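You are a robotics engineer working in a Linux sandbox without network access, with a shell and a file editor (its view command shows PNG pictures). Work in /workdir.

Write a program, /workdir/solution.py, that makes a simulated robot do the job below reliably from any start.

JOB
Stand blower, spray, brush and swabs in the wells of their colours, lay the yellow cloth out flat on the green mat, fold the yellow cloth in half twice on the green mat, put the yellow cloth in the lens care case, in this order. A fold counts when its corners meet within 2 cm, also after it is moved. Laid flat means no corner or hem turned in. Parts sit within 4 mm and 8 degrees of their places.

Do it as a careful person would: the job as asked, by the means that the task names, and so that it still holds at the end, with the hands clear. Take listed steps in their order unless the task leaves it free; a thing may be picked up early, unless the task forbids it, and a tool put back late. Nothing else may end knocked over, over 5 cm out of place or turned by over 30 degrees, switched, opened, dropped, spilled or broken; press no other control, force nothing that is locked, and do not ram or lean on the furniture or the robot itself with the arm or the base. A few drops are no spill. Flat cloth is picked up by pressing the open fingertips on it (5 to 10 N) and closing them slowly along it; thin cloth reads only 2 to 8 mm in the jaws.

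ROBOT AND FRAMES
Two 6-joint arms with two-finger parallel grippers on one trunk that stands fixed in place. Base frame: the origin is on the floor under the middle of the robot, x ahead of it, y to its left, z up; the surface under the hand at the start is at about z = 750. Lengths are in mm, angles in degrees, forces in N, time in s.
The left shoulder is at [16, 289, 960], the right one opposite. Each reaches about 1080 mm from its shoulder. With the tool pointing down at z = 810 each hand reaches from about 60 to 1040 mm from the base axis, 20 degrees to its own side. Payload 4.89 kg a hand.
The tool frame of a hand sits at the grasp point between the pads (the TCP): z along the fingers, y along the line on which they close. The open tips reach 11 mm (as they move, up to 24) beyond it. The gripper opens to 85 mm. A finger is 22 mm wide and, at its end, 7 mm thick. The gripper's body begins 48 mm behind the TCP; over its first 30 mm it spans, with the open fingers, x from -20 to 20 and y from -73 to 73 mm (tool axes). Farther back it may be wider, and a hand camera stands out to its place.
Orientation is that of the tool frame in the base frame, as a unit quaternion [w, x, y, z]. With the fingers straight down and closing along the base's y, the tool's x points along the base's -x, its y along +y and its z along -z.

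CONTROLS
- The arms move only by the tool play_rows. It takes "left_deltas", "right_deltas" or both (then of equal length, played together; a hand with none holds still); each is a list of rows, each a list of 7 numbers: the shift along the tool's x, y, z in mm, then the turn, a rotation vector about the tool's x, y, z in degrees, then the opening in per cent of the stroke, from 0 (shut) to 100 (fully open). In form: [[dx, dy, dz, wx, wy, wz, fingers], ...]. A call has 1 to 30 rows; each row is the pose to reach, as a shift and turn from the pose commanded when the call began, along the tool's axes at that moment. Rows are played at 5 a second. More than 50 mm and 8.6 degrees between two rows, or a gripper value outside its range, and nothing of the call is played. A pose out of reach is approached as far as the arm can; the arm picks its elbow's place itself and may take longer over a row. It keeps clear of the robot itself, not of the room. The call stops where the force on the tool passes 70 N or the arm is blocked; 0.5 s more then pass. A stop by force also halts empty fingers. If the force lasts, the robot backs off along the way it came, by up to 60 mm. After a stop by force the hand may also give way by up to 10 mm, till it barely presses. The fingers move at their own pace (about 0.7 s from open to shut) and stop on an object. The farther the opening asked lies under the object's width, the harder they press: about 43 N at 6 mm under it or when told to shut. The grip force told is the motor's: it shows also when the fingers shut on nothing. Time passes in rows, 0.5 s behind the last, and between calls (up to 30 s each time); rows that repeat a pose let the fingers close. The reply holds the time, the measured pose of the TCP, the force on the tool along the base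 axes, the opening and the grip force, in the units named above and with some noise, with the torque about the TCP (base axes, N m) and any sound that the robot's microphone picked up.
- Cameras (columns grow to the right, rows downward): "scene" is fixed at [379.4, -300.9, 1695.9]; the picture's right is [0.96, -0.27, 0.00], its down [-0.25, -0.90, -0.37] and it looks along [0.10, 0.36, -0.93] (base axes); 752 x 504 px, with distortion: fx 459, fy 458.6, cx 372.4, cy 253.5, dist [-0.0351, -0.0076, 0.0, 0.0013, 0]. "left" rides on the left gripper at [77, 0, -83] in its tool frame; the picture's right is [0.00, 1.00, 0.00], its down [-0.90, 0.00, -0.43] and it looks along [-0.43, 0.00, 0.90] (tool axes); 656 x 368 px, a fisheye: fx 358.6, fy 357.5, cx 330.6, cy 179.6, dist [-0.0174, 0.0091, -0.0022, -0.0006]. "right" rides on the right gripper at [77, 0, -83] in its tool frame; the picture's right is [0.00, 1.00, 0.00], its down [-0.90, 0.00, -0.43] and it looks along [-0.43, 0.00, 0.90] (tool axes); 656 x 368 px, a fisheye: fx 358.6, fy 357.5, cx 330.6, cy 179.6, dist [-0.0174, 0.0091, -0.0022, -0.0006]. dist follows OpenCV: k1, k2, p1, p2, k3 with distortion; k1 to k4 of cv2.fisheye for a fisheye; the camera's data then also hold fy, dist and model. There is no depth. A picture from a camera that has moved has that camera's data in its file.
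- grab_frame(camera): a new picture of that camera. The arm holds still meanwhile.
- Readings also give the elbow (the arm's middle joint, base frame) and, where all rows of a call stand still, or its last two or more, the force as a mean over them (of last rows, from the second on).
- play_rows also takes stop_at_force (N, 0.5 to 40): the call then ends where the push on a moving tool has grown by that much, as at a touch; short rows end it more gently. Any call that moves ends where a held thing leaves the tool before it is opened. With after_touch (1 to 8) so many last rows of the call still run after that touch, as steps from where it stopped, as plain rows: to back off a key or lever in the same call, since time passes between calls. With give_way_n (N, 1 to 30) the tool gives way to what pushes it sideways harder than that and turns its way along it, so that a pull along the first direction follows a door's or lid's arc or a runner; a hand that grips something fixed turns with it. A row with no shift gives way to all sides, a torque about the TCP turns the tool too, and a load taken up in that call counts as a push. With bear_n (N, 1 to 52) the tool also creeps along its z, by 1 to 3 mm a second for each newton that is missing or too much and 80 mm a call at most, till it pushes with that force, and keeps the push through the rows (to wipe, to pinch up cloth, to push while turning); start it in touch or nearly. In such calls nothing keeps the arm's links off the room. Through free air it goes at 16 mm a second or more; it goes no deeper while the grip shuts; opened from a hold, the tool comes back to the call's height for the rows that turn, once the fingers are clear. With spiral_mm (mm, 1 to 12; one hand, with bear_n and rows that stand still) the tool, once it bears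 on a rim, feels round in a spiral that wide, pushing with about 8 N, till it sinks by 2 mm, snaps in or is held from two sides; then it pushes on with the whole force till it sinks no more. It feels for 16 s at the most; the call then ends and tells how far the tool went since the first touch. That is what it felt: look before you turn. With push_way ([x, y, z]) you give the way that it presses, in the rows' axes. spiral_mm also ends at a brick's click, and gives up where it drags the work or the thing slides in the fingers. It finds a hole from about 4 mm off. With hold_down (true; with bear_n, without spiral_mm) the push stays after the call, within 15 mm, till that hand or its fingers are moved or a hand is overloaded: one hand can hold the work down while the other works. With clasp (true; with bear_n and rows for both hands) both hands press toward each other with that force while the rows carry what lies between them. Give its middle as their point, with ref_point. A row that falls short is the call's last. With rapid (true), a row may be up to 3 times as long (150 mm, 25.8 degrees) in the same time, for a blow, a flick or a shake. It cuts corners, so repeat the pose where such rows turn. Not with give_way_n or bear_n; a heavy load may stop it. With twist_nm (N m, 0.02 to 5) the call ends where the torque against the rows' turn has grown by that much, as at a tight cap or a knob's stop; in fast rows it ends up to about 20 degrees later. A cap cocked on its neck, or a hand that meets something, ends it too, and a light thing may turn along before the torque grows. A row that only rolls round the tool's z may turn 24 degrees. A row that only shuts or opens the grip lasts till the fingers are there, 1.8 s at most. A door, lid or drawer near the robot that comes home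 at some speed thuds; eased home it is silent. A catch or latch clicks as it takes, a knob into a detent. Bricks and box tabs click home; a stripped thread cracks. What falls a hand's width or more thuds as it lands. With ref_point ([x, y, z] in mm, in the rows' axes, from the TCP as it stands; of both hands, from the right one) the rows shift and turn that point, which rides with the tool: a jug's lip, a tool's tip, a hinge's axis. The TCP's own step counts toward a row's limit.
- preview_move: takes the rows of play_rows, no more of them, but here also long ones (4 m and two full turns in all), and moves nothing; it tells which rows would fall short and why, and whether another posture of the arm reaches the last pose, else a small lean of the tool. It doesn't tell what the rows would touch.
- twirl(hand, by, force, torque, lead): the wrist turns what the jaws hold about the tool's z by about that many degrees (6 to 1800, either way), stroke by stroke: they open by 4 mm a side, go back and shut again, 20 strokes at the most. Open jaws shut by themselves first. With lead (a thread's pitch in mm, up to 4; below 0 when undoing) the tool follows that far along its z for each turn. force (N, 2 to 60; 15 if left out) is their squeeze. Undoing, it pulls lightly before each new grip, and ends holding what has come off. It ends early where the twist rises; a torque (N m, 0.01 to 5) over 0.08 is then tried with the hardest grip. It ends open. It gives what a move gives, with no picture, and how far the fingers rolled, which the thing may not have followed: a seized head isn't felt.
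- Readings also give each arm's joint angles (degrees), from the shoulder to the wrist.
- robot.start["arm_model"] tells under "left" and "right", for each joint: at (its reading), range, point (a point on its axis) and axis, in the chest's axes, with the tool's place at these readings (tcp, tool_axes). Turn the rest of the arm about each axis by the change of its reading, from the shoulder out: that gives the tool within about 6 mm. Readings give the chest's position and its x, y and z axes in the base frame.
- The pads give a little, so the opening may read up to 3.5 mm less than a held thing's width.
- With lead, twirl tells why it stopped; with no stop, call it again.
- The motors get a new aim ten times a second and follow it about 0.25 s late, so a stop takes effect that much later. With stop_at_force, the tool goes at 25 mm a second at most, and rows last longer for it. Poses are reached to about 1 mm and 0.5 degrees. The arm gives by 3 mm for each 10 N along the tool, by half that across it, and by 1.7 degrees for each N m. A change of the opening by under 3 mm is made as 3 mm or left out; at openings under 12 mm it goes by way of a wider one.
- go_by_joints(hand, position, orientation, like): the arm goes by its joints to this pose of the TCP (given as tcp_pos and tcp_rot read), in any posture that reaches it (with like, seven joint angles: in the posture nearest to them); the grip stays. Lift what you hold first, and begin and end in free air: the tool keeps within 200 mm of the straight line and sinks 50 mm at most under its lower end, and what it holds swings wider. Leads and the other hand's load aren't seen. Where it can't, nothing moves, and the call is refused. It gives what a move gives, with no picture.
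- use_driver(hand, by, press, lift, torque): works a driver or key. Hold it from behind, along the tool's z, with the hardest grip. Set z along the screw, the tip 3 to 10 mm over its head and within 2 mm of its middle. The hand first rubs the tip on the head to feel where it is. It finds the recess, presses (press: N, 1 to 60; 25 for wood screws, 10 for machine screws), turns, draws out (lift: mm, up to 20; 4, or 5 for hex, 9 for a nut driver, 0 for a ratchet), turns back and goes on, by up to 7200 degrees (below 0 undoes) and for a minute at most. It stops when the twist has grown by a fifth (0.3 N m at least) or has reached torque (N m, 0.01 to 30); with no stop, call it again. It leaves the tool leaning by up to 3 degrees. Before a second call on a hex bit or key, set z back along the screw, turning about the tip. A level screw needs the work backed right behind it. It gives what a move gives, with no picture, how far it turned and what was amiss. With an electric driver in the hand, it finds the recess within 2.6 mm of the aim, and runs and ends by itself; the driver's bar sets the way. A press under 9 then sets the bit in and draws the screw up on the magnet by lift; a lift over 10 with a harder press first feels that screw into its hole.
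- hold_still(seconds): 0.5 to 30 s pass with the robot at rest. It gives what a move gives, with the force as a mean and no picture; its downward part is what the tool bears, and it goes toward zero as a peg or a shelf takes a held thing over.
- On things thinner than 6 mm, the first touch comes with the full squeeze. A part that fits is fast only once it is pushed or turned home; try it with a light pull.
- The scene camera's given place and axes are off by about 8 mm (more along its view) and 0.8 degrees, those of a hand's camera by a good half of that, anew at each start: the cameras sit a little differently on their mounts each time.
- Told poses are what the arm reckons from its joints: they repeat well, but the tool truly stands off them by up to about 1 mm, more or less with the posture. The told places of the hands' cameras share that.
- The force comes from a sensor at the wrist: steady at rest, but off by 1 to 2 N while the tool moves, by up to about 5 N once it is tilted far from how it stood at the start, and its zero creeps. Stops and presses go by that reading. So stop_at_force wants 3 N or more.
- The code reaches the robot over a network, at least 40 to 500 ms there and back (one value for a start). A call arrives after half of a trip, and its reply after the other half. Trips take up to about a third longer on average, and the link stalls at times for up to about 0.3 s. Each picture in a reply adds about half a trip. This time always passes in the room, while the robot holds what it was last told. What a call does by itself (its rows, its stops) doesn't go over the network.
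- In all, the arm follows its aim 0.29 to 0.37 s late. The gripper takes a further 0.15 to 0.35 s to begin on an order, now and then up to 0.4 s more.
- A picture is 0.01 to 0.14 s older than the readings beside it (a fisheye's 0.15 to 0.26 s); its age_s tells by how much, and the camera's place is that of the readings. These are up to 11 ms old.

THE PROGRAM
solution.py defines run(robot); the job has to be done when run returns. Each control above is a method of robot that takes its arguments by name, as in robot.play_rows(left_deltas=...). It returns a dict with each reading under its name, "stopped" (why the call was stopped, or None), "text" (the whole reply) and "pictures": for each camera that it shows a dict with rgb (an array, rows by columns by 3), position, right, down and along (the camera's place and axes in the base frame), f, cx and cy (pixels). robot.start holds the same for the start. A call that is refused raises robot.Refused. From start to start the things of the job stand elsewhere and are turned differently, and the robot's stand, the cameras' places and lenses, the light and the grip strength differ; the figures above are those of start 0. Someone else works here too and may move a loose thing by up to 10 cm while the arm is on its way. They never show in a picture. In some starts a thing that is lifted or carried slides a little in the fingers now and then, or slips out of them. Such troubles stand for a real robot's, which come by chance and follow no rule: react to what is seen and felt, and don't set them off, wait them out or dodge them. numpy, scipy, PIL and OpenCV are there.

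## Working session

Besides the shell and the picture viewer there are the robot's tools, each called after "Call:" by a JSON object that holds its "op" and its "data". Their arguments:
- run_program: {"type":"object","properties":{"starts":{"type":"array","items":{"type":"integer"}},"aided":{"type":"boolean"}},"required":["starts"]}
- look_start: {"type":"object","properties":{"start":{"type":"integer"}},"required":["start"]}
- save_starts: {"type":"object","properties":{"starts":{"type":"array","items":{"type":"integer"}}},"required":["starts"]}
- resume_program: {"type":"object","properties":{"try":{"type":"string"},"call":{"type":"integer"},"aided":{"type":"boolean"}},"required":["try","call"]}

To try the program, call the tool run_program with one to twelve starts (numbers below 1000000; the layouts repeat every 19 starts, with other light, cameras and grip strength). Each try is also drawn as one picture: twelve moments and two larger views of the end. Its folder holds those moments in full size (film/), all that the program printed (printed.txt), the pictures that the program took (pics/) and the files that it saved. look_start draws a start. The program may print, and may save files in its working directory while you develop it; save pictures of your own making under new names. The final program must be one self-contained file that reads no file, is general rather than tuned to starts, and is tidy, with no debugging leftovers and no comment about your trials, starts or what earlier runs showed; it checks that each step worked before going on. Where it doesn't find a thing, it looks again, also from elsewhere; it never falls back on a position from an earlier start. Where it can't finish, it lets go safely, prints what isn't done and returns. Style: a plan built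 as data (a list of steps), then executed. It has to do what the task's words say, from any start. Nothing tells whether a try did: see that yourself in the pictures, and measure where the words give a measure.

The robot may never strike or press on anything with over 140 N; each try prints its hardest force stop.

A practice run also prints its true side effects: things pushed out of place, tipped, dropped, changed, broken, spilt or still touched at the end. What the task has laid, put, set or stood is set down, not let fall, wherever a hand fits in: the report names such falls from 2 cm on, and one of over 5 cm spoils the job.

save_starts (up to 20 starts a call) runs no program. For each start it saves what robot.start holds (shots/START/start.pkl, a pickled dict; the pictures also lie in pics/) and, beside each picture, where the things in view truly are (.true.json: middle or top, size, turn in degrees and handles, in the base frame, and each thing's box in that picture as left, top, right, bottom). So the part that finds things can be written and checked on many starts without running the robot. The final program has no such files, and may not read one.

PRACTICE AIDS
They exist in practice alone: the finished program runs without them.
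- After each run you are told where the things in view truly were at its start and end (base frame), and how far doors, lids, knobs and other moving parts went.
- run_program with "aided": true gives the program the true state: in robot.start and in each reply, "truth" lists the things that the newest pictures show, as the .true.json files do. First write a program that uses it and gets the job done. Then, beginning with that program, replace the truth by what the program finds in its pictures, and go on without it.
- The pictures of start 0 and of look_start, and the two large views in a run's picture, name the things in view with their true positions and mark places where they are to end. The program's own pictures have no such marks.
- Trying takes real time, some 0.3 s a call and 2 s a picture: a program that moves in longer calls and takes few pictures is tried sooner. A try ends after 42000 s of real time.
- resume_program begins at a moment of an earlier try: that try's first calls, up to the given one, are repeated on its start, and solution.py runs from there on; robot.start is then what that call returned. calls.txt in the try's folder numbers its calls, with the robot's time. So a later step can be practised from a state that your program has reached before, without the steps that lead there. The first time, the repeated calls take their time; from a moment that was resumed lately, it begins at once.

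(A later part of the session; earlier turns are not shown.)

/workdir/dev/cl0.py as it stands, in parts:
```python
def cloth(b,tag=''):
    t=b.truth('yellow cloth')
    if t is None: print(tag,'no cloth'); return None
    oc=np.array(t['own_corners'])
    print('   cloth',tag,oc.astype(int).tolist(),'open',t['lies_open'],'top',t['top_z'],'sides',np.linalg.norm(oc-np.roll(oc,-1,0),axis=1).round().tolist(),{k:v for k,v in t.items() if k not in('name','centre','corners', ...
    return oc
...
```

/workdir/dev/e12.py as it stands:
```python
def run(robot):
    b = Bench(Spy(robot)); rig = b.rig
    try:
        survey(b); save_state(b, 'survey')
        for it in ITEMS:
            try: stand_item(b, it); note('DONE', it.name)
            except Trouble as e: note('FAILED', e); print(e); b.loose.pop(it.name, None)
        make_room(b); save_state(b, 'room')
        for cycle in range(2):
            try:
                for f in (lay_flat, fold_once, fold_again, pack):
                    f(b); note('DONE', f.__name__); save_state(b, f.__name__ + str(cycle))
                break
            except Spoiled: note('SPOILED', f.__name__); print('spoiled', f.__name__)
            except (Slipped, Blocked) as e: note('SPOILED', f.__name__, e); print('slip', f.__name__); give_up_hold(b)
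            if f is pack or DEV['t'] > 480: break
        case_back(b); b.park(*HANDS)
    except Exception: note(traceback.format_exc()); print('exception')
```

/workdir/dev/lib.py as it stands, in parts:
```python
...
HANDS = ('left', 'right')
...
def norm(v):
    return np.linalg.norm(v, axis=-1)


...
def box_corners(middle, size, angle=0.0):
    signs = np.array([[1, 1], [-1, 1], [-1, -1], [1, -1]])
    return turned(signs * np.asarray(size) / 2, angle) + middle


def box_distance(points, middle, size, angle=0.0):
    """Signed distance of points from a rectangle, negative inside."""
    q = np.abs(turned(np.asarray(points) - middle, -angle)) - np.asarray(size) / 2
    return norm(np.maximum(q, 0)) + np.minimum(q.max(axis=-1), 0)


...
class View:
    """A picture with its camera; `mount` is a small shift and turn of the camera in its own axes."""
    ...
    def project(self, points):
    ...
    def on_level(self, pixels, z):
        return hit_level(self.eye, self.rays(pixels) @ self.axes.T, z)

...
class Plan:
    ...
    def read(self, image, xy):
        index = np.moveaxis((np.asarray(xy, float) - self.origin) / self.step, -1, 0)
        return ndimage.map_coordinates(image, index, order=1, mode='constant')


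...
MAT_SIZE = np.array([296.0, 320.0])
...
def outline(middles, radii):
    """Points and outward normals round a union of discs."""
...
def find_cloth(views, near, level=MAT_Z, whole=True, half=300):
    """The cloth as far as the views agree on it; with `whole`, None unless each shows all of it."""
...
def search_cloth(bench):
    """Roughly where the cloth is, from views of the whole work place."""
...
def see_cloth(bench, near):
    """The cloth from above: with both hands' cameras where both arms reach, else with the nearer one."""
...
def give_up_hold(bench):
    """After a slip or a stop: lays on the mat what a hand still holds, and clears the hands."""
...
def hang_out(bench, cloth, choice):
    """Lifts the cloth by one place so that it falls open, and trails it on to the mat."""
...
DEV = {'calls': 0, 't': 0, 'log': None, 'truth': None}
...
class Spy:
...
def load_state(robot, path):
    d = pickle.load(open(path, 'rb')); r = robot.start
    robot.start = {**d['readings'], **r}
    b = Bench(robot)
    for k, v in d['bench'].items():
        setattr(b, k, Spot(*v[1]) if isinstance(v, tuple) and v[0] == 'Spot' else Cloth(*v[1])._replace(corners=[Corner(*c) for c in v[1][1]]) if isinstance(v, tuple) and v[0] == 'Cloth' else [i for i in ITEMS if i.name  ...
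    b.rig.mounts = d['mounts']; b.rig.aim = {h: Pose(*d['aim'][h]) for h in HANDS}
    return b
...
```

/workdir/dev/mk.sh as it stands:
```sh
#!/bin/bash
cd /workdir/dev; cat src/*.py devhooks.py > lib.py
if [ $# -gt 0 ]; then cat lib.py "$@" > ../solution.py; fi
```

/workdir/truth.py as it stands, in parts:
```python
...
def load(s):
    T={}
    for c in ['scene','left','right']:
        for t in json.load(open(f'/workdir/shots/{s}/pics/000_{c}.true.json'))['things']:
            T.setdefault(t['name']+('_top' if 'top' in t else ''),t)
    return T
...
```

```bash
cd /workdir; cat > dev/mock.py <<'EOF'
import sys, os; sys.path.insert(0,'/workdir'); sys.path.insert(0,'/workdir/dev')
os.makedirs('/tmp/mock_start%s'%(sys.argv[1] if len(sys.argv)>1 else 0),exist_ok=True); os.chdir('/tmp/mock_start%s'%(sys.argv[1] if len(sys.argv)>1 else 0))
import lib; from lib import *
st=pickle.load(open('/workdir/shots/7/start.pkl','rb'))
CAM=np.array([[0,1,0],[-.9026,0,-.4305],[-.4305,0,.9026]]).T
class Mock:
    class Refused(Exception): pass
    def __init__(s,shapes,readings):
        s.start={**st,**readings}; s.r={k:v for k,v in s.start.items() if k!='pictures'}; s.shapes=shapes; s.t=0; s.held=False
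    def pose(s,h):
        w,x,y,z=s.r[h+'_tcp_rot']; return np.array(s.r[h+'_tcp_pos'],float),Rot.from_quat([x,y,z,w])
    def play_rows(s,**k):
        stopped=None
        for h in HANDS:
            rows=k.get(h+'_deltas')
            if not rows: continue
            assert 1<=len(rows)<=30
            p,R=s.pose(h); last=(np.zeros(3),Rot.identity())
            if 'stop_at_force' in k: rows=rows[:max(len(rows)//5,1)]; stopped='touch'
            for r in rows:
                q=Rot.from_rotvec(r[3:6],degrees=True)
                assert norm(r[:3]-last[0])<=50 and np.degrees((last[1].inv()*q).magnitude())<=8.6,(r,last)
                last=(np.array(r[:3]),q)
            p=p+R.apply(last[0]); R=R*last[1]; g=rows[-1][6]*.85
            if 'bear_n' in k: p[2]=777
            if p[2]<772: print('LOW',h,p)
            if g==0: s.held=True
            if g>0 and s.held and s.r[h+'_width']<3: s.held=False; s.shapes=s.shapes[1:] or s.shapes
            x,y,z,w=R.as_quat(); s.r.update({h+'_tcp_pos':p.tolist(),h+'_tcp_rot':[w,x,y,z],h+'_width':max(g,2.)})
        s.t+=len(rows)*.2+.7
        return {**s.r,'stopped':stopped,'text':'','time_s':s.t}
    def grab_frame(s,camera):
        pic=dict(st['pictures'][camera])
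        if camera!='scene':
            p,R=s.pose(camera); pic['position']=p+R.apply([77,0,-83]); A=R.as_matrix()@CAM
            pic['right'],pic['down'],pic['along']=A.T
        v=View(pic); H,W=v.rgb.shape[:2]; px=np.stack(np.meshgrid(np.arange(W),np.arange(H)),-1).reshape(-1,2)
        xy=v.on_level(px,754); im=np.zeros((H*W,3),np.uint8)+[110,50,35]
        im[box_distance(xy,[544,10],MAT_SIZE)<0]=[70,140,95]
        poly=s.shapes[0]
        if s.held and len(s.shapes)==3: poly=box_corners([545,55],[124,150],2)
        from matplotlib.path import Path
        im[Path(poly).contains_points(xy)]=[230,185,50]
        pic['rgb']=im.reshape(H,W,3).astype(np.uint8)
        return {'pictures':{camera:pic},'time_s':s.t}
def rec(n):
    d=pickle.load(open(f'/workdir/runs/{n}_right.pkl','rb')); t=[x for x in d['truth'] if x['name']=='yellow cloth'][0]; m=[x for x in d['truth'] if x['name']=='green mat'][0]
    return find_cloth([View(d['pic'],d['mount'])],t['centre'][:2]).outline[::2]-m['top'][:2]+[544,10]
if __name__=='__main__':
    shapes=[rec('007_start64/v106'),rec('007_start64/v117'),rec('007_start49/v161'),rec('007_start73/v178'),rec('007_start64/v137')+[0,20],box_corners([545,5],[124,246],2),box_corners([545,66],[128,130],2),box_corners([550,290],[128,130],-19)]
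    path='/workdir/runs/007_start64/state_room.pkl'
    b=load_state(Spy(Mock(shapes,pickle.load(open(path,'rb'))['readings'])),path); b.rig.mounts={}
    lib.locate_case=lambda bench,hand,view=None: bench.case
    for f in (lay_flat,fold_once,fold_again,pack): f(b); print('done',f.__name__,DEV['t'])
    hang_out(b,b.cloth,0); b.cloth=see_cloth(b,b.cloth.middle); give_up_hold(b); print(search_cloth(b))
EOF
python3 dev/mock.py 0; grep -vE "move|view" /tmp/mock_start0/log.txt | sed 's/array//g; s/  */ /g' | cut -c1-260; for v in 19 38 57; do python3 dev/mock.py $v | tail -2; done
```

```text
Traceback (most recent call last):
  File "/workdir/dev/mock.py", line 54, in <module>
    for f in (lay_flat,fold_once,fold_again,pack): f(b); print('done',f.__name__,DEV['t'])
                                                   ~^^^
  File "/workdir/dev/lib.py", line 1438, in lay_flat
    cloth = see_cloth(bench, near)
  File "/workdir/dev/lib.py", line 1228, in see_cloth
    bench.park(other(hand))
    ~~~~~~~~~~^^^^^^^^^^^^^
  File "/workdir/dev/lib.py", line 820, in park
    rig.move({hand: rig.over(hand, self.rest_pose(hand), CLEAR_Z) for hand in away})
    ~~~~~~~~^^^^^^^^^^^^^^^^^^^^^^^^^^^^^^^^^^^^^^^^^^^^^^^^^^^^^^^^^^^^^^^^^^^^^^^^
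  File "/workdir/dev/lib.py", line 719, in move
    played = self.play({hand: poses[:size] for hand, poses in rows.items()}, options)
  File "/workdir/dev/lib.py", line 733, in play
    reply = self.robot.play_rows(**deltas, **options)
  File "/workdir/dev/lib.py", line 1681, in f
    rep = getattr(s.r, n)(**k); DEV['calls'] += 1; DEV['t'] = rep.get('time_s', DEV['t'])
  File "/workdir/dev/mock.py", line 30, in play_rows
    s.t+=len(rows)*.2+.7
         ~~~^^^^^^
TypeError: object of type 'NoneType' has no len()
Traceback (most recent call last):
  File "/workdir/dev/mock.py", line 54, in <module>
    for f in (lay_flat,fold_once,fold_again,pack): f(b); print('done',f.__name__,DEV['t'])
                                                   ~^^^
  File "/workdir/dev/lib.py", line 1438, in lay_flat
    cloth = see_cloth(bench, near)
  File "/workdir/dev/lib.py", line 1228, in see_cloth
    bench.park(other(hand))
    ~~~~~~~~~~^^^^^^^^^^^^^
  File "/workdir/dev/lib.py", line 820, in park
    rig.move({hand: rig.over(hand, self.rest_pose(hand), CLEAR_Z) for hand in away})
    ~~~~~~~~^^^^^^^^^^^^^^^^^^^^^^^^^^^^^^^^^^^^^^^^^^^^^^^^^^^^^^^^^^^^^^^^^^^^^^^^
  File "/workdir/dev/lib.py", line 719, in move
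    played = self.play({hand: poses[:size] for hand, poses in rows.items()}, options)
  File "/workdir/dev/lib.py", line 733, in play
    reply = self.robot.play_rows(**deltas, **options)
  File "/workdir/dev/lib.py", line 1681, in f
    rep = getattr(s.r, n)(**k); DEV['calls'] += 1; DEV['t'] = rep.get('time_s', DEV['t'])
  File "/workdir/dev/mock.py", line 30, in play_rows
    s.t+=len(rows)*.2+.7
         ~~~^^^^^^
TypeError: object of type 'NoneType' has no len()
Traceback (most recent call last):
  File "/workdir/dev/mock.py", line 54, in <module>
    for f in (lay_flat,fold_once,fold_again,pack): f(b); print('done',f.__name__,DEV['t'])
                                                   ~^^^
  File "/workdir/dev/lib.py", line 1438, in lay_flat
    cloth = see_cloth(bench, near)
  File "/workdir/dev/lib.py", line 1228, in see_cloth
    bench.park(other(hand))
    ~~~~~~~~~~^^^^^^^^^^^^^
  File "/workdir/dev/lib.py", line 820, in park
    rig.move({hand: rig.over(hand, self.rest_pose(hand), CLEAR_Z) for hand in away})
    ~~~~~~~~^^^^^^^^^^^^^^^^^^^^^^^^^^^^^^^^^^^^^^^^^^^^^^^^^^^^^^^^^^^^^^^^^^^^^^^^
  File "/workdir/dev/lib.py", line 719, in move
    played = self.play({hand: poses[:size] for hand, poses in rows.items()}, options)
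  File "/workdir/dev/lib.py", line 733, in play
    reply = self.robot.play_rows(**deltas, **options)
  File "/workdir/dev/lib.py", line 1681, in f
    rep = getattr(s.r, n)(**k); DEV['calls'] += 1; DEV['t'] = rep.get('time_s', DEV['t'])
  File "/workdir/dev/mock.py", line 30, in play_rows
    s.t+=len(rows)*.2+.7
         ~~~^^^^^^
TypeError: object of type 'NoneType' has no len()
Traceback (most recent call last):
  File "/workdir/dev/mock.py", line 54, in <module>
    for f in (lay_flat,fold_once,fold_again,pack): f(b); print('done',f.__name__,DEV['t'])
                                                   ~^^^
  File "/workdir/dev/lib.py", line 1438, in lay_flat
    cloth = see_cloth(bench, near)
  File "/workdir/dev/lib.py", line 1228, in see_cloth
    bench.park(other(hand))
    ~~~~~~~~~~^^^^^^^^^^^^^
  File "/workdir/dev/lib.py", line 820, in park
    rig.move({hand: rig.over(hand, self.rest_pose(hand), CLEAR_Z) for hand in away})
    ~~~~~~~~^^^^^^^^^^^^^^^^^^^^^^^^^^^^^^^^^^^^^^^^^^^^^^^^^^^^^^^^^^^^^^^^^^^^^^^^
  File "/workdir/dev/lib.py", line 719, in move
    played = self.play({hand: poses[:size] for hand, poses in rows.items()}, options)
  File "/workdir/dev/lib.py", line 733, in play
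    reply = self.robot.play_rows(**deltas, **options)
  File "/workdir/dev/lib.py", line 1681, in f
    rep = getattr(s.r, n)(**k); DEV['calls'] += 1; DEV['t'] = rep.get('time_s', DEV['t'])
  File "/workdir/dev/mock.py", line 30, in play_rows
    s.t+=len(rows)*.2+.7
         ~~~^^^^^^
TypeError: object of type 'NoneType' has no len()
```

```bash
cd /workdir; sed -i 's/s.t+=len(rows)\*.2+.7/s.t+=len(k.get("left_deltas") or k["right_deltas"])*.2+.7/' dev/mock.py; python3 dev/mock.py 0 2>&1 | tail -12; grep -vE "move|view" /tmp/mock_start0/log.txt | sed 's/array//g; s/  */ /g' | cut -c1-260; for v in 19 38 57; do python3 dev/mock.py $v 2>&1 | tail -2; done
```

```text
    v = _view(s, camera); note('view', camera)
  File "/workdir/dev/lib.py", line 780, in view
    return View(self.picture(camera), self.mounts.get(camera), self.width(camera) if camera in HANDS else OPEN)
                ~~~~~~~~~~~~^^^^^^^^
  File "/workdir/dev/lib.py", line 774, in picture
    return self.robot.grab_frame(camera=camera)['pictures'][camera]
           ~~~~~~~~~~~~~~~~~~~~~^^^^^^^^^^^^^^^
  File "/workdir/dev/lib.py", line 1681, in f
    rep = getattr(s.r, n)(**k); DEV['calls'] += 1; DEV['t'] = rep.get('time_s', DEV['t'])
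  File "/workdir/dev/mock.py", line 42, in grab_frame
    from matplotlib.path import Path
ModuleNotFoundError: No module named 'matplotlib'
    from matplotlib.path import Path
ModuleNotFoundError: No module named 'matplotlib'
    from matplotlib.path import Path
ModuleNotFoundError: No module named 'matplotlib'
    from matplotlib.path import Path
ModuleNotFoundError: No module named 'matplotlib'
```

```bash
cd /workdir; python3 - <<'EOF'
p='dev/mock.py'; s=open(p).read()
s=s.replace("""        from matplotlib.path import Path
        im[Path(poly).contains_points(xy)]=[230,185,50]
        pic['rgb']=im.reshape(H,W,3).astype(np.uint8)
""","""        im=im.reshape(H,W,3).astype(np.uint8)
        if len(poly)==4: poly=np.concatenate([np.linspace(a,b,30) for a,b in zip(poly,np.roll(poly,-1,0))])
        uv=v.project(np.column_stack([poly,np.full(len(poly),754)])); uv=uv[uv[:,0]>-999]
        if len(uv): cv2.fillPoly(im,[np.int32(uv*16)],(230,185,50),shift=4)
        pic['rgb']=im
""")
open(p,'w').write(s)
EOF
python3 dev/mock.py 0 2>&1 | tail -12; grep -vE "move|view" /tmp/mock_start0/log.txt | sed 's/array//g; s/  */ /g' | cut -c1-260; for v in 19 38 57; do python3 dev/mock.py $v 2>&1 | tail -2; done
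```

```text
done lay_flat 128.4
done fold_once 155.30000000000004
done fold_again 184.2000000000001
done pack 217.50000000000017
[548.06 285.5 ]
[3 5.8|0] TRUE seen [[630, -200, 751], [580, -280, 751], [547, -411, 751], [713, -287, 755]] open 0.35 top 810.0 sides [94.0, 135.0, 207.0, 120.0]
[3 5.8|0] outline area 0.33 [ 635.98 -309.18] [140.29 232.28] -9.88 [([546, -411], 84, -0.0, 0), ([634, -419], 101, -0.0, 88), ([712, -287], 94, -0.1, 0), ([623, -189], 76, -0.1, 12), ([581, -221], 143, -0.1, 52)]
[8 14.3|0] PINCH [2.0]
[15 25.8|1] TRUE seen [[630, -200, 751], [580, -280, 751], [547, -411, 751], [713, -287, 755]] open 0.35 top 810.0 sides [94.0, 135.0, 207.0, 120.0]
[15 25.8|1] outline area 0.39 [554.37 5.02] [157.81 241.24] 11.33 [([497, -121], 85, 0.6, 154), ([578, -108], 110, 0.4, 105), ([641, -12], 81, 0.5, 188), ([525, 118], 103, 0.3, 335)]
[15 25.8|1] hems [(1.77, -41, 0, [[641, -12], [525, 118]]), (1.45, -13, 0, [[578, -108], [525, 118]]), (1.37, 53, 0, [[497, -121], [641, -12]]), (1.32, 6, 180, [[525, 118], [497, -121]])]
[20 36.5|1] PINCH [2.0, 2.0]
[22 45.5|1] TAUT 184.28 2.0 2.0
[29 59.6|1] TRUE seen [[630, -200, 751], [580, -280, 751], [547, -411, 751], [713, -287, 755]] open 0.35 top 810.0 sides [94.0, 135.0, 207.0, 120.0]
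[29 59.6|1] outline area 0.87 [542.01 -4.27] [253.41 230.27] 1.01 [([422, -120], 97, 0.3, 221), ([670, -106], 95, 0.6, 101), ([668, 91], 67, 0.4, 294), ([426, 110], 86, 0.3, 370)]
[29 59.6|1] hems [(3.15, -85, 0, [[668, 91], [426, 110]]), (3.13, 86, 0, [[422, -120], [670, -106]]), (2.89, 94, 180, [[668, 91], [426, 110]]), (2.48, 1, 180, [[426, 110], [422, -120]])]
[34 71.5|1] PINCH [2.0, 2.0]
[36 79.9|1] TAUT 204.89 2.0 2.0
[43 94.0|1] TRUE seen [[630, -200, 751], [580, -280, 751], [547, -411, 751], [713, -287, 755]] open 0.35 top 810.0 sides [94.0, 135.0, 207.0, 120.0]
[43 94.0|1] outline area 0.9 [547.53 -9.75] [249.41 231.15] -1.13 [([422, -115], 98, 0.4, 223), ([670, -126], 86, 0.4, 84), ([674, 88], 113, 0.2, 291), ([655, 103], 130, 0.3, 305), ([435, 102], 95, 0.4, 359)]
[43 94.0|1] hems [(3.15, 92, 0, [[422, -115], [670, -126]]), (2.25, 3, 180, [[435, 102], [422, -115]]), (2.16, 1, 0, [[670, -126], [674, 88]]), (2.08, -3, 0, [[670, -126], [655, 103]])]
[48 105.9|1] PINCH [2.0, 2.0]
[50 114.3|1] TAUT 204.89 2.0 2.0
[57 128.4|1] TRUE seen [[630, -200, 751], [580, -280, 751], [547, -411, 751], [713, -287, 755]] open 0.35 top 810.0 sides [94.0, 135.0, 207.0, 120.0]
[57 128.4|1] outline area 1.0 [548.87 16.86] [253.59 244.84] 2.95 [([434, -109], 94, 0.4, 215), ([678, -95], 99, 0.3, 115), ([662, 142], 105, 0.4, 344), ([417, 130], 87, 0.5, 393)]
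[65 139.8|2] PINCH [2.0, 2.0]
[74 155.3|2] TRUE seen [[630, -200, 751], [580, -280, 751], [547, -411, 751], [713, -287, 755]] open 0.35 top 810.0 sides [94.0, 135.0, 207.0, 120.0]
[74 155.3|2] outline area 0.51 [545.13 5.16] [126.37 247.66] 1.94 [([487, -120], 92, 0.4, 163), ([611, -116], 89, 0.7, 85), ([604, 130], 86, 0.3, 331), ([478, 126], 89, 0.4, 359)]
[77 161.1|2] SV 0
[84 170.3|2] SCOOP 2.0 2.0
[86 173.2|2] BEHIND 0.0
[86 173.2|2] TRUE arch [[630, -200, 751], [580, -280, 751], [547, -411, 751], [713, -287, 755]] open 0.35 top 810.0 sides [94.0, 135.0, 207.0, 120.0]
[86 173.2|2] goal [480.37 127.7 ] True
[88 177.7|2] TRUE down [[630, -200, 751], [580, -280, 751], [547, -411, 751], [713, -287, 755]] open 0.35 top 810.0 sides [94.0, 135.0, 207.0, 120.0]
[93 184.2|2] TRUE seen [[630, -200, 751], [580, -280, 751], [547, -411, 751], [713, -287, 755]] open 0.35 top 810.0 sides [94.0, 135.0, 207.0, 120.0]
[93 184.2|2] outline area 0.28 [545.27 65.99] [130.01 131.77] 2.02 [([483, -1], 89, 0.5, 246), ([611, 3], 92, 0.2, 204), ([606, 133], 90, 0.6, 334), ([478, 129], 88, 0.4, 362)]
[103 199.8|2] SCOOP 2.0 2.0
[105 204.5|2] TRUE hang [[630, -200, 751], [580, -280, 751], [547, -411, 751], [713, -287, 755]] open 0.35 top 810.0 sides [94.0, 135.0, 207.0, 120.0]
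[112 217.5|2] TRUE seen [[630, -200, 751], [580, -280, 751], [547, -411, 751], [713, -287, 755]] open 0.35 top 810.0 sides [94.0, 135.0, 207.0, 120.0]
[112 217.5|2] outline area 0.27 [549.08 289.79] [127.66 129.67] -19.03 [([468, 250], 91, -0.0, 478), ([587, 207], 90, -0.1, 410), ([629, 330], 90, -0.1, 530), ([509, 371], 89, -0.0, 583)]
[117 225.4|2] PINCH [2.0]
[124 243.8|3] TRUE seen [[630, -200, 751], [580, -280, 751], [547, -411, 751], [713, -287, 755]] open 0.35 top 810.0 sides [94.0, 135.0, 207.0, 120.0]
[124 243.8|3] outline area 0.28 [549.18 289.95] [128.95 130.43] -19.27 [([467, 249], 87, -0.0, 478), ([588, 208], 91, -0.0, 410), ([630, 330], 90, -0.0, 530), ([510, 371], 90, -0.0, 584)]
done pack 217.90000000000018
[548.06 285.5 ]
done pack 218.50000000000017
[548.06 285.5 ]
done pack 218.30000000000015
[548.06 285.5 ]
```

```bash
cd /workdir; dev/mk.sh e12.py
```

```text
(no output)
```

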